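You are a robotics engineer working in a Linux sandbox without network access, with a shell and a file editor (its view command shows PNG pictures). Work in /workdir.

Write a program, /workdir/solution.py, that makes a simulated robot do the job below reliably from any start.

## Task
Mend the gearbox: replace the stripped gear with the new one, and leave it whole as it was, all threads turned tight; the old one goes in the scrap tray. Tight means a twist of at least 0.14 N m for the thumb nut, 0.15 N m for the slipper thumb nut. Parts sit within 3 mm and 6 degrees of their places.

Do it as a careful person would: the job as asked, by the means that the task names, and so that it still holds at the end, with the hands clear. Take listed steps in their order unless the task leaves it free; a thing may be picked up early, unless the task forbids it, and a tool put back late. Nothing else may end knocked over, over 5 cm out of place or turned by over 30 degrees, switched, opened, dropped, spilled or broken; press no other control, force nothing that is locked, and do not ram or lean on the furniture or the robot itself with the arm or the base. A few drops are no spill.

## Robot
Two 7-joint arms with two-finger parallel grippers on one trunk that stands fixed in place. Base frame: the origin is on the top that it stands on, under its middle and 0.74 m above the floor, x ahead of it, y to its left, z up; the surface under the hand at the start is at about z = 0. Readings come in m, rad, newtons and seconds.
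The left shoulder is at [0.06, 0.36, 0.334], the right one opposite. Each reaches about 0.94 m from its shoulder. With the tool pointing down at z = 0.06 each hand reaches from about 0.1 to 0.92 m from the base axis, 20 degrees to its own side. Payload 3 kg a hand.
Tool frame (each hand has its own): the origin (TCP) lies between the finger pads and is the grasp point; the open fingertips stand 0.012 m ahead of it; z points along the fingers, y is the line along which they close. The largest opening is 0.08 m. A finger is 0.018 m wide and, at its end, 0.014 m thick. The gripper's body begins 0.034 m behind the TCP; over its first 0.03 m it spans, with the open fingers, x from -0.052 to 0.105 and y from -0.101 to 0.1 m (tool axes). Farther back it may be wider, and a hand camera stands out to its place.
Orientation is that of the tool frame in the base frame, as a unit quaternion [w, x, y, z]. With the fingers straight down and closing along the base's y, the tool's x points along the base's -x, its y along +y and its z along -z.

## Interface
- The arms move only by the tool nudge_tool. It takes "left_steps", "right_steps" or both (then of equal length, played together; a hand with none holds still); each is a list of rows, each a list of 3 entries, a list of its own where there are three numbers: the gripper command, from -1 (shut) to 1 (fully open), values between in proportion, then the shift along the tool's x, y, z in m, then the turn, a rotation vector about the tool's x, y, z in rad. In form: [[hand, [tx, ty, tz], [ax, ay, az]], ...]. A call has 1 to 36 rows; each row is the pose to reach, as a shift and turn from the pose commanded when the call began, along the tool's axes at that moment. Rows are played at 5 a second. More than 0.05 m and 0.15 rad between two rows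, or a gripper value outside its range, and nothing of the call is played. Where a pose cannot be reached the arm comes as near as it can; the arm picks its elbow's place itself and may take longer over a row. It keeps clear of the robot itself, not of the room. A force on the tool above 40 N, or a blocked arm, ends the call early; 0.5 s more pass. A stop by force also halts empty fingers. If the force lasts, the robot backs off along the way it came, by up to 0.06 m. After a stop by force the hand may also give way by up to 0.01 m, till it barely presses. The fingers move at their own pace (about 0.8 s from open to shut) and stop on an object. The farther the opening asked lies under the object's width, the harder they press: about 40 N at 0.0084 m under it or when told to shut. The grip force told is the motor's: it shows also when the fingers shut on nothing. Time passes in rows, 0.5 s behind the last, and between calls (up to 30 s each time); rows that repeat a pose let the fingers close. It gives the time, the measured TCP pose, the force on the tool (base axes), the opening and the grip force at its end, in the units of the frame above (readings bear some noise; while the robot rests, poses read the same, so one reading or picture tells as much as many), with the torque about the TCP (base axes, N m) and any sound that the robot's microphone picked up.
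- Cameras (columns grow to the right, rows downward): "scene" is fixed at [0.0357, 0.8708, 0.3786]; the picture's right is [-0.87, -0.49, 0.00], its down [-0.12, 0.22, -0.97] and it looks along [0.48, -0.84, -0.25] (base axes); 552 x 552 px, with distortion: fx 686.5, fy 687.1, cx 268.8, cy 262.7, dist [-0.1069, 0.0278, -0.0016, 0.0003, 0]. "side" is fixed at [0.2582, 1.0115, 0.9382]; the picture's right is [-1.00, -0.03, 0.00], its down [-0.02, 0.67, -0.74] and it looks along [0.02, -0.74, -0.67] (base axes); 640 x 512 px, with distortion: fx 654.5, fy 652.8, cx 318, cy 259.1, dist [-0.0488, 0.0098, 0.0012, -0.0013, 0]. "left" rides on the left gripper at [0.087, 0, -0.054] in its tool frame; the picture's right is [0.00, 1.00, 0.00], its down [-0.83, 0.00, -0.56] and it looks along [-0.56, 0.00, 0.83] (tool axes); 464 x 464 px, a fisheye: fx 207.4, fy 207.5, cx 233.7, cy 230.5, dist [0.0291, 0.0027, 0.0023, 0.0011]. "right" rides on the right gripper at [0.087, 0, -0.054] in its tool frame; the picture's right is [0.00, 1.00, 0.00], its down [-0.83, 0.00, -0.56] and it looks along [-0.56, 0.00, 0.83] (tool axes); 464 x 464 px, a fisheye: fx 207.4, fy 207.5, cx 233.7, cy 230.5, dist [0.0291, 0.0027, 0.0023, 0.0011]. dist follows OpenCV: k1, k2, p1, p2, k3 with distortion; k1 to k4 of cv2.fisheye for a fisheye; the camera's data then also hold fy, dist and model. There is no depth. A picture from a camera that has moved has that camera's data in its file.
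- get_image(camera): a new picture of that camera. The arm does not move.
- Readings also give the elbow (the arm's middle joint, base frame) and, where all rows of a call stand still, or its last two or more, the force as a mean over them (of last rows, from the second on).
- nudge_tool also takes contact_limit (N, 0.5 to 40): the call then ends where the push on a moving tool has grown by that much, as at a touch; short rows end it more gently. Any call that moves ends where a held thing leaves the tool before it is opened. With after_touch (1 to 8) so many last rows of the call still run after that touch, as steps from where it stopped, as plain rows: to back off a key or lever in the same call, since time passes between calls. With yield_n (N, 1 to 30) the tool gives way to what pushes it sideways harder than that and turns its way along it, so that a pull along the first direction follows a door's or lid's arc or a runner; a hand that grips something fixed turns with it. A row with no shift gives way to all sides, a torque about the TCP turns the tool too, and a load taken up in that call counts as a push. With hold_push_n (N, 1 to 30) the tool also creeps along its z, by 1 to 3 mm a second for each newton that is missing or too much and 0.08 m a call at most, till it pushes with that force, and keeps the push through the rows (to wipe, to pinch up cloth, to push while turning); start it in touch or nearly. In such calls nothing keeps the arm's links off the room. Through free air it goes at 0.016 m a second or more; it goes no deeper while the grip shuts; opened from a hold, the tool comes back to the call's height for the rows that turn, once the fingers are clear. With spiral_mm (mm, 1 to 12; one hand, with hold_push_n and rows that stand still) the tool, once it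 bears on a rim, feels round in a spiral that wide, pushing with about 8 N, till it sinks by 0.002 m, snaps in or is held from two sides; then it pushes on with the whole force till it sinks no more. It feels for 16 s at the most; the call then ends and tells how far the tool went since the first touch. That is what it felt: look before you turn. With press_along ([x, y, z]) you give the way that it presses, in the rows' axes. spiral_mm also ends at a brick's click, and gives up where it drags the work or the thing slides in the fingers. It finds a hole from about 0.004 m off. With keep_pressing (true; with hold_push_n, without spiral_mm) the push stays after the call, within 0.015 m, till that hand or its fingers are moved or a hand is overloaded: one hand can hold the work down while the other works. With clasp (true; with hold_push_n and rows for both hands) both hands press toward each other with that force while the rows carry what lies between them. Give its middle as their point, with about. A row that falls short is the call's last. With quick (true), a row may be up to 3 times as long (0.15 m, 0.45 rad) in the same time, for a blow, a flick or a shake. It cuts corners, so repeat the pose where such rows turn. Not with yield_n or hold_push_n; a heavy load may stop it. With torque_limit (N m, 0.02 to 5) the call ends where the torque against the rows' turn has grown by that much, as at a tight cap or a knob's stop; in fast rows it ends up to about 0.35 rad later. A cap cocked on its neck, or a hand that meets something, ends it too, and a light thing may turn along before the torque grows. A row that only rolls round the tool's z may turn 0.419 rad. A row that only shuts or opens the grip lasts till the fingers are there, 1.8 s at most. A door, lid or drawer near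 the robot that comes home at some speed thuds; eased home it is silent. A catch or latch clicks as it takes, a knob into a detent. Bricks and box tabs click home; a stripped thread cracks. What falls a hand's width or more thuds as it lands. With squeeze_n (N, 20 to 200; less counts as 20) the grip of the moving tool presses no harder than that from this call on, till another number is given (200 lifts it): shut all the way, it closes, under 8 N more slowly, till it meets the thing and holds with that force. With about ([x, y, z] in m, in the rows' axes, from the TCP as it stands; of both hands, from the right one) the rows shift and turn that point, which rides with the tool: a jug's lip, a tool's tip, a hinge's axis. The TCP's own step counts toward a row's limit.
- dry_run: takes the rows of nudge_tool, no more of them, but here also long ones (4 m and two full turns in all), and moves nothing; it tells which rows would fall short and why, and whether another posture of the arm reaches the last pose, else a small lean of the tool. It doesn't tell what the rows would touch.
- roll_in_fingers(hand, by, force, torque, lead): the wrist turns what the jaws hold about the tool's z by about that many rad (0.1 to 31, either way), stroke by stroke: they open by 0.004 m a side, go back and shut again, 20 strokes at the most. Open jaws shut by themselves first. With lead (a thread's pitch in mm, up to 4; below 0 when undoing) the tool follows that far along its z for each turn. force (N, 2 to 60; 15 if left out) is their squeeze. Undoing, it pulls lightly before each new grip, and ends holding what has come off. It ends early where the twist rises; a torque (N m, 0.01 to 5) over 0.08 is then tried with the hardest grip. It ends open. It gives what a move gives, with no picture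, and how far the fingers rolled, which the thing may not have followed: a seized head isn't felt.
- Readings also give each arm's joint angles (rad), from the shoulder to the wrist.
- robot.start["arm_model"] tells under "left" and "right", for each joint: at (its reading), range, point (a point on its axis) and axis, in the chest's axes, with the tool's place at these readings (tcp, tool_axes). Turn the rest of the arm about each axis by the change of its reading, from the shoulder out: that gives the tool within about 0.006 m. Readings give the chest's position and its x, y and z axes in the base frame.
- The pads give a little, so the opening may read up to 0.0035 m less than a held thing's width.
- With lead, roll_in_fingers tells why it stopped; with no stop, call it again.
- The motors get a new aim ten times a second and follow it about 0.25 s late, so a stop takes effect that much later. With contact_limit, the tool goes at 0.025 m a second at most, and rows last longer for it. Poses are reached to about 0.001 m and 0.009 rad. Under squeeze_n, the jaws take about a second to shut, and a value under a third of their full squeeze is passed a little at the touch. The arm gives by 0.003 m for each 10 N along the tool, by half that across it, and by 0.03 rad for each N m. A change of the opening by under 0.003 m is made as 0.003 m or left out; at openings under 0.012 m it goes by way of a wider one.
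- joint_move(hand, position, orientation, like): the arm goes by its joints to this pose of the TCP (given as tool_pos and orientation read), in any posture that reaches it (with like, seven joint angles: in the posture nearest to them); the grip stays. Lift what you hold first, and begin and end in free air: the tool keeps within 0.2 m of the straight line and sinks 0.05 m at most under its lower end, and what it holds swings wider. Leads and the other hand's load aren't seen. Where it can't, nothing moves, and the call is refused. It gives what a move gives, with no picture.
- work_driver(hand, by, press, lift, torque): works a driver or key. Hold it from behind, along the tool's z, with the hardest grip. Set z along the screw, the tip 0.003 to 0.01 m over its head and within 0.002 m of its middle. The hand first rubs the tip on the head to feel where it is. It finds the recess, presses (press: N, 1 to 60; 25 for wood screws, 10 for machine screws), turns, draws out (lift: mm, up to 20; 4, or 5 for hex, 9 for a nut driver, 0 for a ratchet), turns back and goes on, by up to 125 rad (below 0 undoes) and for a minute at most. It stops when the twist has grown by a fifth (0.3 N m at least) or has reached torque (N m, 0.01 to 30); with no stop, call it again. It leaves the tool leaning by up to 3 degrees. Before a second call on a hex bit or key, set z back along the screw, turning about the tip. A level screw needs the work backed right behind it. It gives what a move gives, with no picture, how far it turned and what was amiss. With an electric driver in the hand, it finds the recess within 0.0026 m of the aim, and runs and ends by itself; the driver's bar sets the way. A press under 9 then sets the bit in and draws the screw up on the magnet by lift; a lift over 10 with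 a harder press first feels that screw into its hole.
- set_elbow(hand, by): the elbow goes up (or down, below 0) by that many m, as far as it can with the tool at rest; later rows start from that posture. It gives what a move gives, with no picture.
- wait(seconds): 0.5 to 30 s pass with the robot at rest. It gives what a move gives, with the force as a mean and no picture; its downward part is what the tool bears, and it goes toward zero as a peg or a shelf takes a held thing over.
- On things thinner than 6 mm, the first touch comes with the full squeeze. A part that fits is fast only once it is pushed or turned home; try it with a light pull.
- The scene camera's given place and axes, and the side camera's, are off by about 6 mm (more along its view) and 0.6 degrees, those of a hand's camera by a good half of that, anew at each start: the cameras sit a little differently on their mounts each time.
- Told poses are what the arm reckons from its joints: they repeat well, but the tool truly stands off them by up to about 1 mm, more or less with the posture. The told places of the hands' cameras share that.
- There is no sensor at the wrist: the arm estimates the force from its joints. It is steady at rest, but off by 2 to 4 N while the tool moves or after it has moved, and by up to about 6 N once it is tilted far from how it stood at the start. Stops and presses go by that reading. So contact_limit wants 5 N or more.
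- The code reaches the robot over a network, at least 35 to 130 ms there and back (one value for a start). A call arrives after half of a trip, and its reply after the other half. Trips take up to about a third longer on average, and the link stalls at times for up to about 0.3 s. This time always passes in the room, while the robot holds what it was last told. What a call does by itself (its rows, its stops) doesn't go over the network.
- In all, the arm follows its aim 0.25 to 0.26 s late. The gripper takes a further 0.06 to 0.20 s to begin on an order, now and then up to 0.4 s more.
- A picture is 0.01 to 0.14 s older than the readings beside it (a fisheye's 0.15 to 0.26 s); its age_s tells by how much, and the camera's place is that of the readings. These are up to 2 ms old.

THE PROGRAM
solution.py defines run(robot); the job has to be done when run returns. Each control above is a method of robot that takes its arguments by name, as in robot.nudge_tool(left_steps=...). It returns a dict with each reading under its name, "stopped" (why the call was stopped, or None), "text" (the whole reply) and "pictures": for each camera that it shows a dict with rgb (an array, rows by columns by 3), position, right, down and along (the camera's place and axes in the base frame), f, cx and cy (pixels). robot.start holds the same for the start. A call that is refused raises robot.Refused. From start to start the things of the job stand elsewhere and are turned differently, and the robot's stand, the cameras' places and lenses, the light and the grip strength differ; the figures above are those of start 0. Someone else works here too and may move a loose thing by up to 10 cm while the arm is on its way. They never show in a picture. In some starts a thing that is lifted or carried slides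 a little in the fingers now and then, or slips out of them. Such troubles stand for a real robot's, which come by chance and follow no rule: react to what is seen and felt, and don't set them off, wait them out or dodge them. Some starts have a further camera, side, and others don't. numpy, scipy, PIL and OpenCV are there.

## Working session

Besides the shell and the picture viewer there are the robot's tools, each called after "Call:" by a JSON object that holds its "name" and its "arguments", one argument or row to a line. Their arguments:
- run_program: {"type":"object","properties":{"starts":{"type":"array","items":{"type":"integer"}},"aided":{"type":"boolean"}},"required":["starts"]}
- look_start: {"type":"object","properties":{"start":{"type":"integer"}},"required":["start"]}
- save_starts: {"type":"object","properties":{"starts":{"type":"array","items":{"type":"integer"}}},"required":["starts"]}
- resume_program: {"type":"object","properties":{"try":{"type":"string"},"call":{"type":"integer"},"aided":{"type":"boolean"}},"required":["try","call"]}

Start 0 reads:
time: 0.0
left_tool_pos: [0.4772, 0.3913, 0.3082]
left_orientation: [0.001, 0.0, 1.0, 0.0]
left_contact_force: [0.0, 0.0, 0.0]
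left_wrist_torque: [0.0, 0.0, 0.0]
left_opening: 0.0799
left_grasp_force: 0.0
left_joint angles: [-0.094, -0.365, 0.019, 2.52, 0.009, 0.983, -0.082]
left_elbow: [0.025, 0.355, 0.6591]
right_tool_pos: [0.4838, 0.0326, 0.3872]
right_orientation: [0.0, -0.001, 1.0, 0.0]
right_contact_force: [0.0, 0.0, 0.0]
right_wrist_torque: [0.0, 0.0, 0.0]
right_opening: 0.0799
right_grasp_force: 0.1
right_joint angles: [0.658, 0.056, 0.091, 1.855, -0.005, 1.23, 0.75]
right_elbow: [0.135, -0.2929, 0.645]
chest position: [0.0002, -0.0, 0.3341]
chest axes: [[1.0, 0.0004, 0.0], [-0.0004, 1.0, 0.0], [0.0, 0.0, 1.0]]
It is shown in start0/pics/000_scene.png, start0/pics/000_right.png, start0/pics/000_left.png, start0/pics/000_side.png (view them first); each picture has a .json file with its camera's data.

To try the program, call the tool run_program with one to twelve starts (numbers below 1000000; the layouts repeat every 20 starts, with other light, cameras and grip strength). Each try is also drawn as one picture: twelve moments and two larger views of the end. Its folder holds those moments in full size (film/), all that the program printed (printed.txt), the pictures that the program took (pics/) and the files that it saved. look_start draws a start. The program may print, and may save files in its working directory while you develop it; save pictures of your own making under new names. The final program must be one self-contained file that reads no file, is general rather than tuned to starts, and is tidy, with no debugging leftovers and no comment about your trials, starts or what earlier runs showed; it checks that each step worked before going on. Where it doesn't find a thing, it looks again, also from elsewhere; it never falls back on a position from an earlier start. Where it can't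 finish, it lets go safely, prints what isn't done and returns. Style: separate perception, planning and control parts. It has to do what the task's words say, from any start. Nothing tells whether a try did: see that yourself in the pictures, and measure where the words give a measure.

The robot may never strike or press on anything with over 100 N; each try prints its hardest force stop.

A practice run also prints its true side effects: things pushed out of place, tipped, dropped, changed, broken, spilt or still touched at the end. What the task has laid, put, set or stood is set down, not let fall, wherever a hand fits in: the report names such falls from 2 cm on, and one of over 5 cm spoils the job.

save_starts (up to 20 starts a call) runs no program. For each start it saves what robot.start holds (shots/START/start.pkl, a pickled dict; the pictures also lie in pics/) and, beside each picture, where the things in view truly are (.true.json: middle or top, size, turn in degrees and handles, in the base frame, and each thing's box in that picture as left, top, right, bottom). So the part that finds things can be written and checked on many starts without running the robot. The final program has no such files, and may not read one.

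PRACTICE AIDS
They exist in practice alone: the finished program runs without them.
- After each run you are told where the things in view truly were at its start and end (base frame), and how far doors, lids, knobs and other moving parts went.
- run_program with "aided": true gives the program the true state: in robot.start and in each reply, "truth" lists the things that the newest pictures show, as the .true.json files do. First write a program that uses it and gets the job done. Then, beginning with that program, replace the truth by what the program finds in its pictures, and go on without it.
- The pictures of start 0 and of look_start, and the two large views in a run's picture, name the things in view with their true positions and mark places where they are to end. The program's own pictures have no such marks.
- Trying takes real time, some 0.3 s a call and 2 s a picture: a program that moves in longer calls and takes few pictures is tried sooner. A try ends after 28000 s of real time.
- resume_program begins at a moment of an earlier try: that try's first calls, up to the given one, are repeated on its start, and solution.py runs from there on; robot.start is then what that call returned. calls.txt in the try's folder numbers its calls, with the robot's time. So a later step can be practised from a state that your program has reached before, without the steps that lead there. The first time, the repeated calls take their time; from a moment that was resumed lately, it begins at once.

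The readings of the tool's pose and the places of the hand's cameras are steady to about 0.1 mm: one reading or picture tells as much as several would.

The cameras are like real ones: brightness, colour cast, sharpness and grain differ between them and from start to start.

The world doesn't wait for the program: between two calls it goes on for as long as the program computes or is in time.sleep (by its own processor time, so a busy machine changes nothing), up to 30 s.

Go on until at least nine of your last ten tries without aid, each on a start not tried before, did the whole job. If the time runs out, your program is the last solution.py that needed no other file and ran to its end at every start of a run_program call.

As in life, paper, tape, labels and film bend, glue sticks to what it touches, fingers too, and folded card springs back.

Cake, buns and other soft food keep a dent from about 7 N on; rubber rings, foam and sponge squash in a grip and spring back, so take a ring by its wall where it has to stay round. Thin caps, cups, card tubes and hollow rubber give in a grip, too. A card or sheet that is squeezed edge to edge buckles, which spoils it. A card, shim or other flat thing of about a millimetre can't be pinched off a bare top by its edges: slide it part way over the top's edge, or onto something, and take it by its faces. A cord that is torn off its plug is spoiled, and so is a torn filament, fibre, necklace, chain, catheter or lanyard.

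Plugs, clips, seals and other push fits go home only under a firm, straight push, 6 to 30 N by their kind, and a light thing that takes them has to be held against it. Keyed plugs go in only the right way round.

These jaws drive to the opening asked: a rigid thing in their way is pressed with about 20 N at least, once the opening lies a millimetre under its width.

```bash
cd /workdir; ls -laR . | head -60; cat start0/pics/*.json; nproc; free -g; python3 --version; python3 -c "import cv2, scipy, numpy; print(cv2.__version__, scipy.__version__, numpy.__version__)"
```

```text
.:
total 16
drwxr-xr-x  4 agent agent 4096 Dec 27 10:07 .
drwxr-xr-x 22 root  root  4096 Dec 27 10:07 ..
drwxr-xr-x  2 agent agent 4096 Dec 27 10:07 pics
drwxr-xr-x  3 agent agent 4096 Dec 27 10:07 start0

./pics:
total 8
drwxr-xr-x 2 agent agent 4096 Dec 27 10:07 .
drwxr-xr-x 4 agent agent 4096 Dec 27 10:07 ..

./start0:
total 12
drwxr-xr-x 3 agent agent 4096 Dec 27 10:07 .
drwxr-xr-x 4 agent agent 4096 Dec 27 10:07 ..
drwxr-xr-x 2 agent agent 4096 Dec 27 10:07 pics

./start0/pics:
total 1556
drwxr-xr-x 2 agent agent   4096 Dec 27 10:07 .
drwxr-xr-x 3 agent agent   4096 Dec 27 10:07 ..
-rw-r--r-- 1 agent agent    272 Jan  1  1970 000_left.json
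-rw-r--r-- 1 agent agent 321000 Jan  1  1970 000_left.png
-rw-r--r-- 1 agent agent    268 Jan  1  1970 000_right.json
-rw-r--r-- 1 agent agent 322337 Jan  1  1970 000_right.png
-rw-r--r-- 1 agent agent    276 Jan  1  1970 000_scene.json
-rw-r--r-- 1 agent agent 469179 Jan  1  1970 000_scene.png
-rw-r--r-- 1 agent agent    276 Jan  1  1970 000_side.json
-rw-r--r-- 1 agent agent 446917 Jan  1  1970 000_side.png
{"position": [0.3916, 0.3915, 0.3615], "right": [0.0012, 1.0, -0.0006], "down": [0.8255, -0.0006, 0.5645], "along": [0.5645, -0.0012, -0.8255], "f": 207.4, "cx": 233.7, "cy": 230.5, "fy": 207.5, "dist": [0.0291, 0.0027, 0.0023, 0.0011], "model": "fisheye", "age_s": 0.204}{"position": [0.3974, 0.0324, 0.4406], "right": [0.0, 1.0, -0.0006], "down": [0.8266, 0.0002, 0.5628], "along": [0.5628, -0.0006, -0.8267], "f": 207.4, "cx": 233.7, "cy": 230.5, "fy": 207.5, "dist": [0.0291, 0.0027, 0.0023, 0.0011], "model": "fisheye", "age_s": 0.189}{"position": [0.0357, 0.8708, 0.3786], "right": [-0.8704, -0.4923, 0.0], "down": [-0.125, 0.221, -0.9672], "along": [0.4762, -0.8419, -0.2539], "f": 686.5, "cx": 268.8, "cy": 262.7, "fy": 687.1, "dist": [-0.1069, 0.0278, -0.0016, 0.0003, 0], "model": "radial", "age_s": 0.078}{"position": [0.2582, 1.0115, 0.9382], "right": [-0.9997, -0.025, 0.0], "down": [-0.0167, 0.6691, -0.743], "along": [0.0186, -0.7427, -0.6693], "f": 654.5, "cx": 318.0, "cy": 259.1, "fy": 652.8, "dist": [-0.0488, 0.0098, 0.0012, -0.0013, 0], "model": "radial", "age_s": 0.054}2
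               total        used        free      shared  buff/cache   available
Mem:               3           0           3           0           0           3
Swap:              0           0           0
Python 3.13.15
4.12.0 1.16.1 2.3.5
```

View /workdir/start0/pics/000_scene.png

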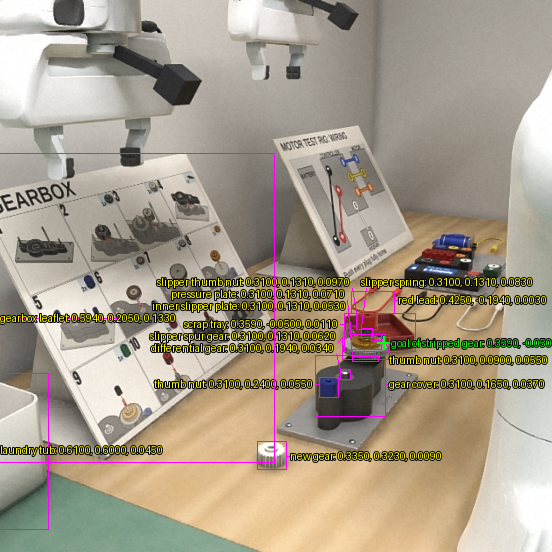

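View /workdir/start0/pics/000_right.png

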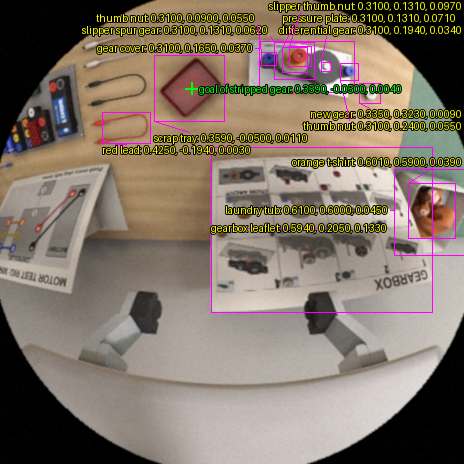

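View /workdir/start0/pics/000_left.png

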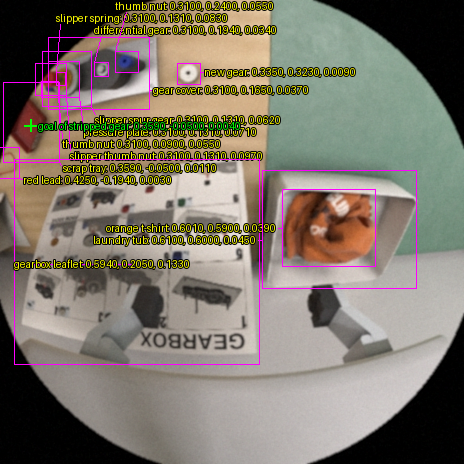

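View /workdir/start0/pics/000_side.png

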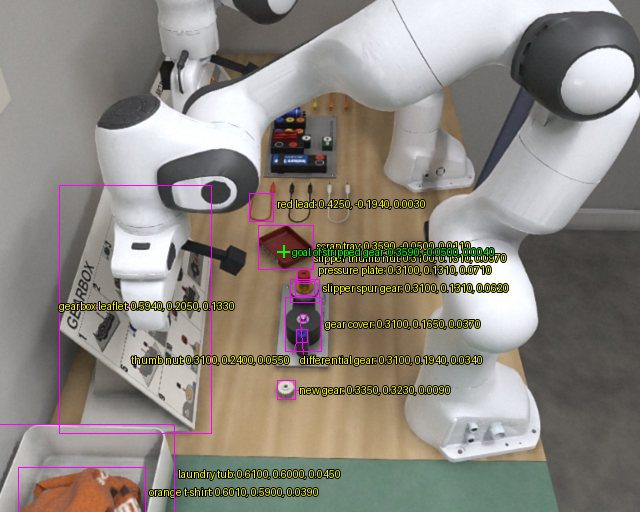

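Call:
{"name": "save_starts", "arguments": {
  "starts": [0,1,2,3,4,5,6,7,8,9,10,11,12,13,14,15,16,17,18,19]
}}

```text
shots/0: start.pkl, pics/000_scene.true.json, pics/000_right.true.json, pics/000_left.true.json, pics/000_side.true.json
shots/1: start.pkl, pics/000_scene.true.json, pics/000_right.true.json, pics/000_left.true.json, pics/000_side.true.json
shots/2: start.pkl, pics/000_scene.true.json, pics/000_right.true.json, pics/000_left.true.json, pics/000_side.true.json
shots/3: start.pkl, pics/000_scene.true.json, pics/000_right.true.json, pics/000_left.true.json, pics/000_side.true.json
shots/4: start.pkl, pics/000_scene.true.json, pics/000_right.true.json, pics/000_left.true.json, pics/000_side.true.json
shots/5: start.pkl, pics/000_scene.true.json, pics/000_right.true.json, pics/000_left.true.json, pics/000_side.true.json
shots/6: start.pkl, pics/000_scene.true.json, pics/000_right.true.json, pics/000_left.true.json, pics/000_side.true.json
shots/7: start.pkl, pics/000_scene.true.json, pics/000_right.true.json, pics/000_left.true.json, pics/000_side.true.json
shots/8: start.pkl, pics/000_scene.true.json, pics/000_right.true.json, pics/000_left.true.json, pics/000_side.true.json
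shots/9: start.pkl, pics/000_scene.true.json, pics/000_right.true.json, pics/000_left.true.json, pics/000_side.true.json
shots/10: start.pkl, pics/000_scene.true.json, pics/000_right.true.json, pics/000_left.true.json, pics/000_side.true.json
shots/11: start.pkl, pics/000_scene.true.json, pics/000_right.true.json, pics/000_left.true.json, pics/000_side.true.json
shots/12: start.pkl, pics/000_scene.true.json, pics/000_right.true.json, pics/000_left.true.json, pics/000_side.true.json
shots/13: start.pkl, pics/000_scene.true.json, pics/000_right.true.json, pics/000_left.true.json, pics/000_side.true.json
shots/14: start.pkl, pics/000_scene.true.json, pics/000_right.true.json, pics/000_left.true.json, pics/000_side.true.json
shots/15: start.pkl, pics/000_scene.true.json, pics/000_right.true.json, pics/000_left.true.json, pics/000_side.true.json
shots/16: start.pkl, pics/000_scene.true.json, pics/000_right.true.json, pics/000_left.true.json, pics/000_side.true.json
shots/17: start.pkl, pics/000_scene.true.json, pics/000_right.true.json, pics/000_left.true.json, pics/000_side.true.json
shots/18: start.pkl, pics/000_scene.true.json, pics/000_right.true.json, pics/000_left.true.json, pics/000_side.true.json
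shots/19: start.pkl, pics/000_scene.true.json, pics/000_right.true.json, pics/000_left.true.json, pics/000_side.true.json
```

```bash
cd /workdir; ls shots/0 shots/0/pics; cat shots/0/pics/000_scene.true.json; echo; cat shots/0/pics/000_left.true.json; echo; python3 -c "
import pickle
d=pickle.load(open('shots/0/start.pkl','rb'))
for k,v in d.items():
    if k=='pictures':
        for c,p in v.items():
            print(c,{a:(b if a!='rgb' else b.shape) for a,b in p.items()})
    else: print(k,':',v)
"
```

```text
shots/0:
pics
start.pkl

shots/0/pics:
000_left.json
000_left.png
000_left.true.json
000_right.json
000_right.png
000_right.true.json
000_scene.json
000_scene.png
000_scene.true.json
000_side.json
000_side.png
000_side.true.json
{"time_s": 0.0, "things": [{"name": "differential gear", "centre": [0.31, 0.194, 0.034], "size": [0.051, 0.051, 0.044], "yaw": -90.0, "tilt": 0, "foot_top_z": [0.012, 0.056], "box": [340, 369, 350, 379]}, {"name": "new gear", "centre": [0.335, 0.323, 0.009], "size": [0.027, 0.027, 0.017], "yaw": 172.0, "tilt": 0, "foot_top_z": [0.0, 0.017], "box": [257, 441, 286, 469]}, {"name": "gear cover", "centre": [0.31, 0.165, 0.037], "size": [0.172, 0.066, 0.022], "yaw": -90.0, "tilt": 0, "foot_top_z": [0.026, 0.048], "box": [315, 355, 385, 416]}, {"name": "inner slipper plate", "centre": [0.31, 0.131, 0.053], "size": [0.04, 0.04, 0.01], "yaw": -90.0, "tilt": 0, "foot_top_z": [0.048, 0.058], "box": [352, 356, 378, 361]}, {"name": "slipper spur gear", "centre": [0.31, 0.131, 0.062], "size": [0.055, 0.055, 0.008], "yaw": -90.0, "tilt": 0, "foot_top_z": [0.058, 0.066], "box": [342, 337, 389, 359]}, {"name": "pressure plate", "centre": [0.31, 0.131, 0.071], "size": [0.036, 0.036, 0.01], "yaw": -90.0, "tilt": 0, "foot_top_z": [0.066, 0.076], "box":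 [351, 334, 381, 349]}, {"name": "slipper spring", "centre": [0.31, 0.131, 0.083], "size": [0.014, 0.014, 0.014], "yaw": -90.0, "tilt": 0, "foot_top_z": [0.076, 0.09], "box": [361, 328, 372, 337]}, {"name": "thumb nut", "centre": [0.31, 0.24, 0.055], "size": [0.02, 0.02, 0.014], "yaw": -90.0, "tilt": 0, "foot_top_z": [0.048, 0.062], "box": [319, 377, 338, 397]}, {"name": "thumb nut", "centre": [0.31, 0.09, 0.055], "size": [0.02, 0.02, 0.014], "yaw": -90.0, "tilt": 0, "foot_top_z": [0.048, 0.062], "box": [371, 334, 385, 340]}, {"name": "slipper thumb nut", "centre": [0.31, 0.131, 0.097], "size": [0.024, 0.024, 0.014], "yaw": -90.0, "tilt": 0, "foot_top_z": [0.09, 0.104], "box": [356, 311, 377, 329]}, {"name": "scrap tray", "top": [0.359, -0.05, 0.004], "size": [0.094, 0.074], "yaw": 129.0}, {"name": "gearbox leaflet", "centre": [0.594, 0.205, 0.133], "size": [0.42, 0.193, 0.265], "yaw": -85.0, "tilt": 0, "foot_top_z": [0.0, 0.265], "box": [-27, 153, 274, 462]}, {"name": "orange t-shirt", "centre": [0.601, 0.59, 0.039], "corners": [[0.507, 0.657, 0.014], [0.562, 0.505, 0.014], [0.71, 0.523, 0.008], [0.629, 0.69, 0.01]], "top_z": 0.132, "own_corners": [[0.681, 0.586, 0.006], [0.606, 0.567, 0.005], [0.584, 0.689, 0.005], [0.662, 0.517, 0.007]], "lies_open": 0.17, "neck": [0.511, 0.643, 0.005]}, {"name": "laundry tub", "centre": [0.61, 0.6, 0.045], "size": [0.285, 0.215, 0.09], "yaw": -90.0, "tilt": 0, "foot_top_z": [0.0, 0.09], "box": [-27, 373, 48, 529]}, {"name": "scrap tray", "centre": [0.359, -0.05, 0.011], "size": [0.1, 0.08, 0.022], "yaw": 129.0, "tilt": 0, "foot_top_z": [0.0, 0.022], "box": [344, 313, 415, 351]}, {"name": "red lead", "centre": [0.425, -0.194, 0.003], "corners": [[0.406, -0.157, 0.002], [0.403, -0.248, 0.006], [0.447, -0.248, 0.006], [0.443, -0.158, 0.002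]], "top_z": 0.006, "box": [351, 291, 394, 313]}]}
{"time_s": 0.0, "things": [{"name": "differential gear", "centre": [0.31, 0.194, 0.034], "size": [0.051, 0.051, 0.044], "yaw": -90.0, "tilt": 0, "foot_top_z": [0.012, 0.056], "box": [94, 62, 108, 76]}, {"name": "new gear", "centre": [0.335, 0.323, 0.009], "size": [0.027, 0.027, 0.017], "yaw": 172.0, "tilt": 0, "foot_top_z": [0.0, 0.017], "box": [177, 63, 200, 84]}, {"name": "gear cover", "centre": [0.31, 0.165, 0.037], "size": [0.172, 0.066, 0.022], "yaw": -90.0, "tilt": 0, "foot_top_z": [0.026, 0.048], "box": [48, 37, 149, 109]}, {"name": "inner slipper plate", "centre": [0.31, 0.131, 0.053], "size": [0.04, 0.04, 0.01], "yaw": -90.0, "tilt": 0, "foot_top_z": [0.048, 0.058]}, {"name": "slipper spur gear", "centre": [0.31, 0.131, 0.062], "size": [0.055, 0.055, 0.008], "yaw": -90.0, "tilt": 0, "foot_top_z": [0.058, 0.066], "box": [42, 51, 91, 106]}, {"name": "pressure plate", "centre": [0.31, 0.131, 0.071], "size": [0.036, 0.036, 0.01], "yaw": -90.0, "tilt": 0, "foot_top_z": [0.066, 0.076], "box": [48, 61, 79, 97]}, {"name": "slipper spring", "centre": [0.31, 0.131, 0.083], "size": [0.014, 0.014, 0.014], "yaw": -90.0, "tilt": 0, "foot_top_z": [0.076, 0.09], "box": [56, 72, 65, 85]}, {"name": "thumb nut", "centre": [0.31, 0.24, 0.055], "size": [0.02, 0.02, 0.014], "yaw": -90.0, "tilt": 0, "foot_top_z": [0.048, 0.062], "box": [115, 51, 138, 72]}, {"name": "thumb nut", "centre": [0.31, 0.09, 0.055], "size": [0.02, 0.02, 0.014], "yaw": -90.0, "tilt": 0, "foot_top_z": [0.048, 0.062], "box": [41, 81, 58, 97]}, {"name": "slipper thumb nut", "centre": [0.31, 0.131, 0.097], "size": [0.024, 0.024, 0.014], "yaw": -90.0, "tilt": 0, "foot_top_z": [0.09, 0.104], "box": [35, 63, 66, 95]}, {"name": "scrap tray", "top": [0.359, -0.05, 0.004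], "size": [0.094, 0.074], "yaw": 129.0}, {"name": "gearbox leaflet", "centre": [0.594, 0.205, 0.133], "size": [0.42, 0.193, 0.265], "yaw": -85.0, "tilt": 0, "foot_top_z": [0.0, 0.265], "box": [14, 159, 259, 364]}, {"name": "orange t-shirt", "centre": [0.601, 0.59, 0.039], "corners": [[0.507, 0.657, 0.014], [0.562, 0.505, 0.014], [0.71, 0.523, 0.008], [0.629, 0.69, 0.01]], "top_z": 0.132, "own_corners": [[0.681, 0.586, 0.006], [0.606, 0.567, 0.005], [0.584, 0.689, 0.005], [0.662, 0.517, 0.007]], "lies_open": 0.17, "neck": [0.511, 0.643, 0.005], "box": [282, 189, 375, 266]}, {"name": "laundry tub", "centre": [0.61, 0.6, 0.045], "size": [0.285, 0.215, 0.09], "yaw": -90.0, "tilt": 0, "foot_top_z": [0.0, 0.09], "box": [262, 170, 416, 288]}, {"name": "scrap tray", "centre": [0.359, -0.05, 0.011], "size": [0.1, 0.08, 0.022], "yaw": 129.0, "tilt": 0, "foot_top_z": [0.0, 0.022], "box": [3, 82, 59, 162]}, {"name": "red lead", "centre": [0.425, -0.194, 0.003], "corners": [[0.406, -0.157, 0.002], [0.403, -0.248, 0.006], [0.447, -0.248, 0.006], [0.443, -0.158, 0.002]], "top_z": 0.006, "box": [-10, 147, 19, 178]}]}
stopped : None
text : time: 0.0
left_tool_pos: [0.4772, 0.3913, 0.3082]
left_orientation: [0.001, 0.0, 1.0, 0.0]
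left_contact_force: [0.0, 0.0, 0.0]
left_wrist_torque: [0.0, 0.0, 0.0]
left_opening: 0.0799
left_grasp_force: 0.0
left_joint angles: [-0.094, -0.365, 0.019, 2.52, 0.009, 0.983, -0.082]
left_elbow: [0.025, 0.355, 0.6591]
right_tool_pos: [0.4838, 0.0326, 0.3872]
right_orientation: [0.0, -0.001, 1.0, 0.0]
right_contact_force: [0.0, 0.0, 0.0]
right_wrist_torque: [0.0, 0.0, 0.0]
right_opening: 0.0799
right_grasp_force: 0.1
right_joint angles: [0.658, 0.056, 0.091, 1.855, -0.005, 1.23, 0.75]
right_elbow: [0.135, -0.2929, 0.645]
chest position: [0.0002, -0.0, 0.3341]
chest axes: [[1.0, 0.0004, 0.0], [-0.0004, 1.0, 0.0], [0.0, 0.0, 1.0]]
time : 0.0
left_tool_pos : [0.4772, 0.3913, 0.3082]
left_orientation : [0.001, 0.0, 1.0, 0.0]
left_contact_force : [0.0, 0.0, 0.0]
left_wrist_torque : [0.0, 0.0, 0.0]
left_opening : 0.0799
left_grasp_force : 0.0
left_joint angles : [-0.094, -0.365, 0.019, 2.52, 0.009, 0.983, -0.082]
left_elbow : [0.025, 0.355, 0.6591]
right_tool_pos : [0.4838, 0.0326, 0.3872]
right_orientation : [0.0, -0.001, 1.0, 0.0]
right_contact_force : [0.0, 0.0, 0.0]
right_wrist_torque : [0.0, 0.0, 0.0]
right_opening : 0.0799
right_grasp_force : 0.1
right_joint angles : [0.658, 0.056, 0.091, 1.855, -0.005, 1.23, 0.75]
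right_elbow : [0.135, -0.2929, 0.645]
chest position : [0.0002, -0.0, 0.3341]
chest axes : [[1.0, 0.0004, 0.0], [-0.0004, 1.0, 0.0], [0.0, 0.0, 1.0]]
scene {'position': array([0.0357, 0.8708, 0.3786]), 'right': array([-0.8704, -0.4923,  0.    ]), 'down': array([-0.125 ,  0.221 , -0.9672]), 'along': array([ 0.4762, -0.8419, -0.2539]), 'f': 686.5, 'cx': 268.8, 'cy': 262.7, 'fy': 687.1, 'dist': array([-0.1069,  0.0278, -0.0016,  0.0003,  0.    ]), 'model': 'radial', 'age_s': 0.078, 'rgb': (552, 552, 3)}
right {'position': array([0.3974, 0.0324, 0.4406]), 'right': array([ 0.e+00,  1.e+00, -6.e-04]), 'down': array([8.266e-01, 2.000e-04, 5.628e-01]), 'along': array([ 5.628e-01, -6.000e-04, -8.267e-01]), 'f': 207.4, 'cx': 233.7, 'cy': 230.5, 'fy': 207.5, 'dist': array([0.0291, 0.0027, 0.0023, 0.0011]), 'model': 'fisheye', 'age_s': 0.189, 'rgb': (464, 464, 3)}
left {'position': array([0.3916, 0.3915, 0.3615]), 'right': array([ 1.2e-03,  1.0e+00, -6.0e-04]), 'down': array([ 8.255e-01, -6.000e-04,  5.645e-01]), 'along': array([ 0.5645, -0.0012, -0.8255]), 'f': 207.4, 'cx': 233.7, 'cy': 230.5, 'fy': 207.5, 'dist': array([0.0291, 0.0027, 0.0023, 0.0011]), 'model': 'fisheye', 'age_s': 0.204, 'rgb': (464, 464, 3)}
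side {'position': array([0.2582, 1.0115, 0.9382]), 'right': array([-0.9997, -0.025 ,  0.    ]), 'down': array([-0.0167,  0.6691, -0.743 ]), 'along': array([ 0.0186, -0.7427, -0.6693]), 'f': 654.5, 'cx': 318.0, 'cy': 259.1, 'fy': 652.8, 'dist': array([-0.0488,  0.0098,  0.0012, -0.0013,  0.    ]), 'model': 'radial', 'age_s': 0.054, 'rgb': (512, 640, 3)}
arm_model : {'left': {'at': [-0.09407, -0.36425, 0.01885, 2.52078, 0.0082, 0.98332, -0.08133], 'range': [[-2.86234, 2.86234], [-1.72788, 1.72788], [-2.86234, 2.86234], [0.10472, 3.03687], [-2.86234, 2.86234], [-0.57596, 3.12414], [-3.64774, 2.07694]], 'point': [[0.06, 0.36, 0.0], [0.06, 0.36, 0.0], [-0.0521, 0.3494, 0.2953], [0.0248, 0.3551, 0.3247], [0.3892, 0.384, 0.1811], [0.3892, 0.384, 0.1811], [0.4771, 0.3912, 0.0743]], 'axis': [[0.0, 0.0, -1.0], [-0.094, 0.9956, 0.0], [0.3547, 0.0335, -0.9344], [-0.0765, 0.9971, 0.0067], [-0.8305, -0.0674, 0.5529], [-0.081, 0.9967, -0.0002], [-0.0017, 0.0, 1.0]], 'slides': [False, False, False, False, False, False, False], 'tcp': [0.4773, 0.3912, -0.0257], 'tool_axes': [[-1.0, 0.0002, -0.0017], [0.0002, 1.0, 0.0], [0.0017, 0.0, -1.0]]}, 'right': {'at': [0.65834, 0.05637, 0.09076, 1.85528, -0.00541, 1.23028, 0.74997], 'range': [[-2.86234, 2.86234], [-1.72788, 1.72788], [-2.86234, 2.86234], [0.10472, 3.03687], [-2.86234, 2.86234], [-0.57596, 3.12414], [-3.64774, 2.07694]], 'point': [[0.06, -0.36, 0.0], [0.06, -0.36, 0.0], [0.0741, -0.3491, 0.3155], [0.1344, -0.293, 0.3109], [0.4195, -0.0276, 0.2604], [0.4195, -0.0276, 0.2604], [0.4839, 0.0324, 0.1534]], 'axis': [[0.0, 0.0, 1.0], [-0.6118, 0.791, 0.0], [0.0446, 0.0345, 0.9984], [-0.6808, 0.7324, 0.0051], [0.6892, 0.643, -0.3341], [-0.6822, 0.7312, 0.0], [0.0, -0.0001, -1.0]], 'slides': [False, False, False, False, False, False, False],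 'tcp': [0.4839, 0.0324, 0.0534], 'tool_axes': [[-1.0, -0.0007, 0.0], [-0.0007, 1.0, -0.0001], [0.0, -0.0001, -1.0]]}}
```

```bash
cd /workdir; cat > lay.py <<'E'
import json,glob,pickle
for s in range(20):
    d=pickle.load(open(f'shots/{s}/start.pkl','rb'))
    th={}
    for f in glob.glob(f'shots/{s}/pics/*.true.json'):
        for t in json.load(open(f))['things']:
            key=(t['name'],tuple(t.get('centre',t.get('top'))))
            th[key]=t
    print('==',s,list(d['pictures']),'L',d['left_tool_pos'],'R',d['right_tool_pos'],'scene',d['pictures']['scene']['position'])
    for k in sorted(th):
        t=th[k]
        if k[0] in('inner slipper plate','pressure plate','slipper spring','slipper spur gear') and s>1: continue
        if 'top' in t: continue
        print('   ',k[0],k[1],t.get('size'),t.get('yaw'))
E
python3 lay.py
```

```text
== 0 ['scene', 'right', 'left', 'side'] L [0.4772, 0.3913, 0.3082] R [0.4838, 0.0326, 0.3872] scene [0.0357 0.8708 0.3786]
    differential gear (0.31, 0.194, 0.034) [0.051, 0.051, 0.044] -90.0
    gear cover (0.31, 0.165, 0.037) [0.172, 0.066, 0.022] -90.0
    gearbox leaflet (0.594, 0.205, 0.133) [0.42, 0.193, 0.265] -85.0
    inner slipper plate (0.31, 0.131, 0.053) [0.04, 0.04, 0.01] -90.0
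    laundry tub (0.61, 0.6, 0.045) [0.285, 0.215, 0.09] -90.0
    new gear (0.335, 0.323, 0.009) [0.027, 0.027, 0.017] 172.0
    orange t-shirt (0.601, 0.59, 0.039) None None
    pressure plate (0.31, 0.131, 0.071) [0.036, 0.036, 0.01] -90.0
    red lead (0.425, -0.194, 0.003) None None
    scrap tray (0.359, -0.05, 0.011) [0.1, 0.08, 0.022] 129.0
    slipper spring (0.31, 0.131, 0.083) [0.014, 0.014, 0.014] -90.0
    slipper spur gear (0.31, 0.131, 0.062) [0.055, 0.055, 0.008] -90.0
    slipper thumb nut (0.31, 0.131, 0.097) [0.024, 0.024, 0.014] -90.0
    thumb nut (0.31, 0.09, 0.055) [0.02, 0.02, 0.014] -90.0
    thumb nut (0.31, 0.24, 0.055) [0.02, 0.02, 0.014] -90.0
== 1 ['scene', 'right', 'left', 'side'] L [0.3938, 0.4896, 0.3897] R [0.555, 0.0716, 0.3371] scene [0.2525 1.3691 0.5669]
    black lead (0.335, -0.094, 0.003) None None
    differential gear (0.31, 0.294, 0.034) [0.051, 0.051, 0.044] -90.0
    gear cover (0.31, 0.265, 0.037) [0.172, 0.066, 0.022] -90.0
    gearbox leaflet (0.53, 0.287, 0.133) [0.42, 0.193, 0.265] -86.0
    new gear (0.17, 0.014, 0.009) [0.027, 0.027, 0.017] -155.0
    pressure plate (0.31, 0.231, 0.071) [0.036, 0.036, 0.01] -90.0
    red lead (0.425, -0.094, 0.003) None None
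    red plug (0.403, -0.17, 0.006) [0.011, 0.011, 0.047] -179.0
    red plug (0.447, -0.17, 0.006) [0.011, 0.011, 0.047] -179.0
    slipper spring (0.31, 0.231, 0.083) [0.014, 0.014, 0.014] -90.0
    slipper spur gear (0.31, 0.231, 0.062) [0.055, 0.055, 0.008] -90.0
    slipper thumb nut (0.31, 0.231, 0.097) [0.024, 0.024, 0.014] -90.0
    thumb nut (0.31, 0.19, 0.055) [0.02, 0.02, 0.014] -90.0
    thumb nut (0.31, 0.34, 0.055) [0.02, 0.02, 0.014] -90.0
== 2 ['scene', 'right', 'left', 'side'] L [0.423, 0.5294, 0.3737] R [0.5833, 0.0511, 0.3395] scene [ 0.2034 -0.6187  0.3637]
    differential gear (0.31, 0.194, 0.034) [0.051, 0.051, 0.044] -90.0
    gear cover (0.31, 0.165, 0.037) [0.172, 0.066, 0.022] -90.0
    gearbox leaflet (0.565, 0.112, 0.133) [0.42, 0.193, 0.265] -85.0
    laundry tub (0.61, 0.6, 0.045) [0.285, 0.215, 0.09] -90.0
    new gear (0.373, 0.014, 0.009) [0.027, 0.027, 0.017] -7.0
    orange t-shirt (0.601, 0.59, 0.039) None None
    red lead (0.425, -0.194, 0.003) None None
    slipper thumb nut (0.31, 0.131, 0.097) [0.024, 0.024, 0.014] -90.0
    thumb nut (0.31, 0.09, 0.055) [0.02, 0.02, 0.014] -90.0
    thumb nut (0.31, 0.24, 0.055) [0.02, 0.02, 0.014] -90.0
== 3 ['scene', 'right', 'left', 'side'] L [0.4498, 0.3689, 0.3581] R [0.6289, 0.0272, 0.3333] scene [-0.444  -0.6226  0.4409]
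    differential gear (0.31, 0.194, 0.034) [0.051, 0.051, 0.044] -90.0
    gear cover (0.31, 0.165, 0.037) [0.172, 0.066, 0.022] -90.0
    gearbox leaflet (0.586, 0.159, 0.133) [0.42, 0.193, 0.265] -90.0
    laundry tub (0.61, 0.6, 0.045) [0.285, 0.215, 0.09] -90.0
    new gear (0.248, 0.193, 0.009) [0.027, 0.027, 0.017] -81.0
    orange t-shirt (0.601, 0.59, 0.039) None None
    red lead (0.425, -0.194, 0.003) None None
    scrap tray (0.373, -0.002, 0.011) [0.1, 0.08, 0.022] 39.0
    slipper thumb nut (0.31, 0.131, 0.097) [0.024, 0.024, 0.014] -90.0
    thumb nut (0.31, 0.09, 0.055) [0.02, 0.02, 0.014] -90.0
    thumb nut (0.31, 0.24, 0.055) [0.02, 0.02, 0.014] -90.0
== 4 ['scene', 'right', 'left', 'side'] L [0.3312, 0.462, 0.3239] R [0.6104, 0.09, 0.2861] scene [0.3896 0.942  0.3812]
    differential gear (0.31, 0.194, 0.034) [0.051, 0.051, 0.044] -90.0
    gear cover (0.31, 0.165, 0.037) [0.172, 0.066, 0.022] -90.0
    gearbox leaflet (0.494, 0.112, 0.133) [0.42, 0.193, 0.265] -89.0
    laundry tub (0.61, 0.6, 0.045) [0.285, 0.215, 0.09] -90.0
    new gear (0.334, -0.125, 0.009) [0.027, 0.027, 0.017] -105.0
    orange t-shirt (0.601, 0.59, 0.039) None None
    red lead (0.425, -0.194, 0.003) None None
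    slipper thumb nut (0.31, 0.131, 0.097) [0.024, 0.024, 0.014] -90.0
    thumb nut (0.31, 0.09, 0.055) [0.02, 0.02, 0.014] -90.0
    thumb nut (0.31, 0.24, 0.055) [0.02, 0.02, 0.014] -90.0
== 5 ['scene', 'right', 'left', 'side'] L [0.3942, 0.529, 0.312] R [0.6503, 0.0255, 0.3132] scene [-0.3333 -0.3653  0.416 ]
    differential gear (0.31, 0.194, 0.034) [0.051, 0.051, 0.044] -90.0
    gear cover (0.31, 0.165, 0.037) [0.172, 0.066, 0.022] -90.0
    gearbox leaflet (0.546, 0.109, 0.133) [0.42, 0.193, 0.265] -90.0
    laundry tub (0.61, 0.6, 0.045) [0.285, 0.215, 0.09] -90.0
    new gear (0.153, -0.083, 0.009) [0.027, 0.027, 0.017] 113.0
    orange t-shirt (0.601, 0.59, 0.039) None None
    red lead (0.425, -0.194, 0.003) None None
    slipper thumb nut (0.31, 0.131, 0.097) [0.024, 0.024, 0.014] -90.0
    thumb nut (0.31, 0.09, 0.055) [0.02, 0.02, 0.014] -90.0
    thumb nut (0.31, 0.24, 0.055) [0.02, 0.02, 0.014] -90.0
== 6 ['scene', 'right', 'left', 'side'] L [0.4613, 0.5235, 0.3892] R [0.5196, -0.0255, 0.3186] scene [-0.3158 -0.3208  0.457 ]
    differential gear (0.31, 0.194, 0.034) [0.051, 0.051, 0.044] -90.0
    gear cover (0.31, 0.165, 0.037) [0.172, 0.066, 0.022] -90.0
    gearbox leaflet (0.581, 0.098, 0.133) [0.42, 0.193, 0.265] -94.0
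    laundry tub (0.61, 0.6, 0.045) [0.285, 0.215, 0.09] -90.0
    new gear (0.193, -0.02, 0.009) [0.027, 0.027, 0.017] 63.0
    orange t-shirt (0.601, 0.59, 0.039) None None
    red lead (0.425, -0.194, 0.003) None None
    red plug (0.447, -0.27, 0.006) [0.011, 0.011, 0.047] -179.0
    scrap tray (0.313, -0.042, 0.011) [0.1, 0.08, 0.022] 115.0
    slipper thumb nut (0.31, 0.131, 0.097) [0.024, 0.024, 0.014] -90.0
    thumb nut (0.31, 0.09, 0.055) [0.02, 0.02, 0.014] -90.0
    thumb nut (0.31, 0.24, 0.055) [0.02, 0.02, 0.014] -90.0
== 7 ['scene', 'right', 'left', 'side'] L [0.4764, 0.5045, 0.3072] R [0.6071, 0.0285, 0.3583] scene [-0.0765  0.8634  0.3975]
    differential gear (0.31, 0.244, 0.034) [0.051, 0.051, 0.044] -90.0
    gear cover (0.31, 0.215, 0.037) [0.172, 0.066, 0.022] -90.0
    gearbox leaflet (0.609, 0.267, 0.133) [0.42, 0.193, 0.265] -91.0
    laundry tub (0.61, 0.65, 0.045) [0.285, 0.215, 0.09] -90.0
    new gear (0.291, -0.124, 0.009) [0.027, 0.027, 0.017] -76.0
    orange t-shirt (0.601, 0.64, 0.039) None None
    red lead (0.425, -0.144, 0.003) None None
    slipper thumb nut (0.31, 0.181, 0.097) [0.024, 0.024, 0.014] -90.0
    thumb nut (0.31, 0.14, 0.055) [0.02, 0.02, 0.014] -90.0
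    thumb nut (0.31, 0.29, 0.055) [0.02, 0.02, 0.014] -90.0
== 8 ['scene', 'right', 'left', 'side'] L [0.4351, 0.5114, 0.3526] R [0.6294, 0.0349, 0.3049] scene [0.4984 0.9997 0.5577]
    differential gear (0.26, 0.244, 0.034) [0.051, 0.051, 0.044] -90.0
    gear cover (0.26, 0.215, 0.037) [0.172, 0.066, 0.022] -90.0
    gearbox leaflet (0.502, 0.165, 0.133) [0.42, 0.193, 0.265] -75.0
    laundry tub (0.56, 0.65, 0.045) [0.285, 0.215, 0.09] -90.0
    new gear (0.089, 0.166, 0.009) [0.027, 0.027, 0.017] -137.0
    orange t-shirt (0.551, 0.64, 0.039) None None
    red lead (0.375, -0.144, 0.003) None None
    slipper thumb nut (0.26, 0.181, 0.097) [0.024, 0.024, 0.014] -90.0
    thumb nut (0.26, 0.14, 0.055) [0.02, 0.02, 0.014] -90.0
    thumb nut (0.26, 0.29, 0.055) [0.02, 0.02, 0.014] -90.0
== 9 ['scene', 'right', 'left', 'side'] L [0.4461, 0.5019, 0.3335] R [0.5407, 0.0428, 0.3597] scene [-0.2569 -0.4685  0.4361]
    differential gear (0.26, 0.194, 0.034) [0.051, 0.051, 0.044] -90.0
    gear cover (0.26, 0.165, 0.037) [0.172, 0.066, 0.022] -90.0
    gearbox leaflet (0.516, 0.189, 0.133) [0.42, 0.193, 0.265] -86.0
    laundry tub (0.56, 0.6, 0.045) [0.285, 0.215, 0.09] -90.0
    new gear (0.204, 0.003, 0.009) [0.027, 0.027, 0.017] 83.0
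    orange t-shirt (0.551, 0.59, 0.039) None None
    slipper thumb nut (0.26, 0.131, 0.097) [0.024, 0.024, 0.014] -90.0
    thumb nut (0.26, 0.09, 0.055) [0.02, 0.02, 0.014] -90.0
    thumb nut (0.26, 0.24, 0.055) [0.02, 0.02, 0.014] -90.0
== 10 ['scene', 'right', 'left', 'side'] L [0.4493, 0.4624, 0.3759] R [0.558, 0.0465, 0.301] scene [0.0837 0.9217 0.4247]
    black lead (0.335, -0.144, 0.003) None None
    differential gear (0.31, 0.244, 0.034) [0.051, 0.051, 0.044] -90.0
    gear cover (0.31, 0.215, 0.037) [0.172, 0.066, 0.022] -90.0
    gearbox leaflet (0.609, 0.206, 0.133) [0.42, 0.193, 0.265] -91.0
    new gear (0.199, 0.076, 0.009) [0.027, 0.027, 0.017] -8.0
    orange t-shirt (0.601, 0.64, 0.039) None None
    red lead (0.425, -0.144, 0.003) None None
    red plug (0.447, -0.22, 0.006) [0.011, 0.011, 0.047] -179.0
    scrap tray (0.369, -0.019, 0.011) [0.1, 0.08, 0.022] 96.0
    slipper thumb nut (0.31, 0.181, 0.097) [0.024, 0.024, 0.014] -90.0
    thumb nut (0.31, 0.14, 0.055) [0.02, 0.02, 0.014] -90.0
    thumb nut (0.31, 0.29, 0.055) [0.02, 0.02, 0.014] -90.0
== 11 ['scene', 'right', 'left', 'side'] L [0.4673, 0.4825, 0.366] R [0.5316, 0.0158, 0.305] scene [0.0702 0.9275 0.5118]
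    black lead (0.335, -0.194, 0.003) None None
    differential gear (0.31, 0.194, 0.034) [0.051, 0.051, 0.044] -90.0
    gear cover (0.31, 0.165, 0.037) [0.172, 0.066, 0.022] -90.0
    gearbox leaflet (0.595, 0.132, 0.133) [0.42, 0.193, 0.265] -93.0
    laundry tub (0.61, 0.6, 0.045) [0.285, 0.215, 0.09] -90.0
    new gear (0.424, 0.211, 0.009) [0.027, 0.027, 0.017] 83.0
    orange t-shirt (0.601, 0.59, 0.039) None None
    red lead (0.425, -0.194, 0.003) None None
    scrap tray (0.403, -0.061, 0.011) [0.1, 0.08, 0.022] 172.0
    slipper thumb nut (0.31, 0.131, 0.097) [0.024, 0.024, 0.014] -90.0
    thumb nut (0.31, 0.09, 0.055) [0.02, 0.02, 0.014] -90.0
    thumb nut (0.31, 0.24, 0.055) [0.02, 0.02, 0.014] -90.0
== 12 ['scene', 'right', 'left', 'side'] L [0.4771, 0.4537, 0.3039] R [0.4822, 0.0503, 0.3842] scene [-0.0737  0.8789  0.4682]
    differential gear (0.31, 0.194, 0.034) [0.051, 0.051, 0.044] -90.0
    gear cover (0.31, 0.165, 0.037) [0.172, 0.066, 0.022] -90.0
    gearbox leaflet (0.604, 0.115, 0.133) [0.42, 0.193, 0.265] -93.0
    laundry tub (0.61, 0.6, 0.045) [0.285, 0.215, 0.09] -90.0
    new gear (0.234, 0.068, 0.009) [0.027, 0.027, 0.017] 153.0
    orange t-shirt (0.601, 0.59, 0.039) None None
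    scrap tray (0.431, 0.205, 0.011) [0.1, 0.08, 0.022] 103.0
    slipper thumb nut (0.31, 0.131, 0.097) [0.024, 0.024, 0.014] -90.0
    thumb nut (0.31, 0.09, 0.055) [0.02, 0.02, 0.014] -90.0
    thumb nut (0.31, 0.24, 0.055) [0.02, 0.02, 0.014] -90.0
== 13 ['scene', 'right', 'left', 'side'] L [0.4806, 0.4369, 0.32] R [0.6647, -0.0466, 0.3166] scene [0.0634 1.2638 0.4388]
    differential gear (0.31, 0.194, 0.034) [0.051, 0.051, 0.044] -90.0
    gear cover (0.31, 0.165, 0.037) [0.172, 0.066, 0.022] -90.0
    gearbox leaflet (0.614, 0.152, 0.133) [0.42, 0.193, 0.265] -89.0
    laundry tub (0.61, 0.6, 0.045) [0.285, 0.215, 0.09] -90.0
    new gear (0.241, -0.114, 0.009) [0.027, 0.027, 0.017] 14.0
    orange t-shirt (0.601, 0.59, 0.039) None None
    red lead (0.425, -0.194, 0.003) None None
    scrap tray (0.452, -0.047, 0.011) [0.1, 0.08, 0.022] -88.0
    slipper thumb nut (0.31, 0.131, 0.097) [0.024, 0.024, 0.014] -90.0
    thumb nut (0.31, 0.09, 0.055) [0.02, 0.02, 0.014] -90.0
    thumb nut (0.31, 0.24, 0.055) [0.02, 0.02, 0.014] -90.0
== 14 ['scene', 'right', 'left', 'side'] L [0.4578, 0.4882, 0.3202] R [0.5848, -0.0559, 0.2937] scene [-0.089   0.8432  0.515 ]
    differential gear (0.31, 0.194, 0.034) [0.051, 0.051, 0.044] -90.0
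    gear cover (0.31, 0.165, 0.037) [0.172, 0.066, 0.022] -90.0
    gearbox leaflet (0.601, 0.106, 0.133) [0.42, 0.193, 0.265] -90.0
    laundry tub (0.61, 0.6, 0.045) [0.285, 0.215, 0.09] -90.0
    new gear (0.192, -0.068, 0.009) [0.027, 0.027, 0.017] -123.0
    orange t-shirt (0.601, 0.59, 0.039) None None
    red lead (0.425, -0.194, 0.003) None None
    red plug (0.447, -0.27, 0.006) [0.011, 0.011, 0.047] -179.0
    scrap tray (0.417, -0.06, 0.011) [0.1, 0.08, 0.022] -51.0
    slipper thumb nut (0.31, 0.131, 0.097) [0.024, 0.024, 0.014] -90.0
    thumb nut (0.31, 0.09, 0.055) [0.02, 0.02, 0.014] -90.0
    thumb nut (0.31, 0.24, 0.055) [0.02, 0.02, 0.014] -90.0
== 15 ['scene', 'right', 'left', 'side'] L [0.465, 0.4848, 0.3088] R [0.587, 0.111, 0.2868] scene [0.2557 1.0209 0.3852]
    differential gear (0.31, 0.244, 0.034) [0.051, 0.051, 0.044] -90.0
    gear cover (0.31, 0.215, 0.037) [0.172, 0.066, 0.022] -90.0
    gearbox leaflet (0.532, 0.205, 0.133) [0.42, 0.193, 0.265] -74.0
    laundry tub (0.61, 0.65, 0.045) [0.285, 0.215, 0.09] -90.0
    new gear (0.171, -0.006, 0.009) [0.027, 0.027, 0.017] -45.0
    orange t-shirt (0.601, 0.64, 0.039) None None
    red lead (0.425, -0.144, 0.003) None None
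    scrap tray (0.286, -0.009, 0.011) [0.1, 0.08, 0.022] 157.0
    slipper thumb nut (0.31, 0.181, 0.097) [0.024, 0.024, 0.014] -90.0
    thumb nut (0.31, 0.14, 0.055) [0.02, 0.02, 0.014] -90.0
    thumb nut (0.31, 0.29, 0.055) [0.02, 0.02, 0.014] -90.0
== 16 ['scene', 'right', 'left', 'side'] L [0.4715, 0.4783, 0.3149] R [0.4824, -0.0546, 0.3547] scene [0.1176 0.9754 0.3319]
    differential gear (0.31, 0.194, 0.034) [0.051, 0.051, 0.044] -90.0
    gear cover (0.31, 0.165, 0.037) [0.172, 0.066, 0.022] -90.0
    gearbox leaflet (0.539, 0.097, 0.133) [0.42, 0.193, 0.265] -91.0
    laundry tub (0.61, 0.6, 0.045) [0.285, 0.215, 0.09] -90.0
    new gear (0.29, -0.144, 0.009) [0.027, 0.027, 0.017] 9.0
    orange t-shirt (0.601, 0.59, 0.039) None None
    red lead (0.425, -0.194, 0.003) None None
    scrap tray (0.303, -0.029, 0.011) [0.1, 0.08, 0.022] 64.0
    slipper thumb nut (0.31, 0.131, 0.097) [0.024, 0.024, 0.014] -90.0
    thumb nut (0.31, 0.09, 0.055) [0.02, 0.02, 0.014] -90.0
    thumb nut (0.31, 0.24, 0.055) [0.02, 0.02, 0.014] -90.0
== 17 ['scene', 'right', 'left', 'side'] L [0.4272, 0.4683, 0.3894] R [0.5926, 0.1064, 0.3271] scene [ 0.5946 -0.5357  0.488 ]
    differential gear (0.31, 0.244, 0.034) [0.051, 0.051, 0.044] -90.0
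    gear cover (0.31, 0.215, 0.037) [0.172, 0.066, 0.022] -90.0
    gearbox leaflet (0.524, 0.179, 0.133) [0.42, 0.193, 0.265] -78.0
    laundry tub (0.61, 0.65, 0.045) [0.285, 0.215, 0.09] -90.0
    new gear (0.344, 0.017, 0.009) [0.027, 0.027, 0.017] 169.0
    orange t-shirt (0.601, 0.64, 0.039) None None
    red lead (0.425, -0.144, 0.003) None None
    slipper thumb nut (0.31, 0.181, 0.097) [0.024, 0.024, 0.014] -90.0
    thumb nut (0.31, 0.14, 0.055) [0.02, 0.02, 0.014] -90.0
    thumb nut (0.31, 0.29, 0.055) [0.02, 0.02, 0.014] -90.0
== 18 ['scene', 'right', 'left', 'side'] L [0.4653, 0.4845, 0.3197] R [0.5157, 0.0043, 0.3341] scene [-0.2309 -0.4007  0.3506]
    differential gear (0.31, 0.194, 0.034) [0.051, 0.051, 0.044] -90.0
    gear cover (0.31, 0.165, 0.037) [0.172, 0.066, 0.022] -90.0
    gearbox leaflet (0.615, 0.211, 0.133) [0.42, 0.193, 0.265] -89.0
    laundry tub (0.61, 0.6, 0.045) [0.285, 0.215, 0.09] -90.0
    new gear (0.262, -0.001, 0.009) [0.027, 0.027, 0.017] -75.0
    orange t-shirt (0.601, 0.59, 0.039) None None
    red lead (0.425, -0.194, 0.003) None None
    scrap tray (0.437, 0.024, 0.011) [0.1, 0.08, 0.022] -69.0
    slipper thumb nut (0.31, 0.131, 0.097) [0.024, 0.024, 0.014] -90.0
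    thumb nut (0.31, 0.09, 0.055) [0.02, 0.02, 0.014] -90.0
    thumb nut (0.31, 0.24, 0.055) [0.02, 0.02, 0.014] -90.0
== 19 ['scene', 'right', 'left', 'side'] L [0.4376, 0.5226, 0.3667] R [0.5573, 0.0554, 0.3261] scene [-0.2613 -0.4643  0.4249]
    differential gear (0.31, 0.194, 0.034) [0.051, 0.051, 0.044] -90.0
    gear cover (0.31, 0.165, 0.037) [0.172, 0.066, 0.022] -90.0
    gearbox leaflet (0.567, 0.087, 0.133) [0.42, 0.193, 0.265] -81.0
    laundry tub (0.61, 0.6, 0.045) [0.285, 0.215, 0.09] -90.0
    new gear (0.33, -0.01, 0.009) [0.027, 0.027, 0.017] 12.0
    orange t-shirt (0.601, 0.59, 0.039) None None
    red lead (0.425, -0.194, 0.003) None None
    slipper thumb nut (0.31, 0.131, 0.097) [0.024, 0.024, 0.014] -90.0
    thumb nut (0.31, 0.09, 0.055) [0.02, 0.02, 0.014] -90.0
    thumb nut (0.31, 0.24, 0.055) [0.02, 0.02, 0.014] -90.0
```

```bash
cd /workdir; python3 - <<'E'
from PIL import Image
im=Image.new('RGB',(5*400,4*400))
for s in range(20):
    a=Image.open(f'shots/{s}/pics/000_scene.png').convert('RGB').resize((400,400))
    im.paste(a,((s%5)*400,(s//5)*400))
im.save('m_scene.png')
im=Image.new('RGB',(5*400,4*320))
for s in range(20):
    a=Image.open(f'shots/{s}/pics/000_side.png').convert('RGB').resize((400,320))
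    im.paste(a,((s%5)*400,(s//5)*320))
im.save('m_side.png')
E
```

```text
(no output)
```

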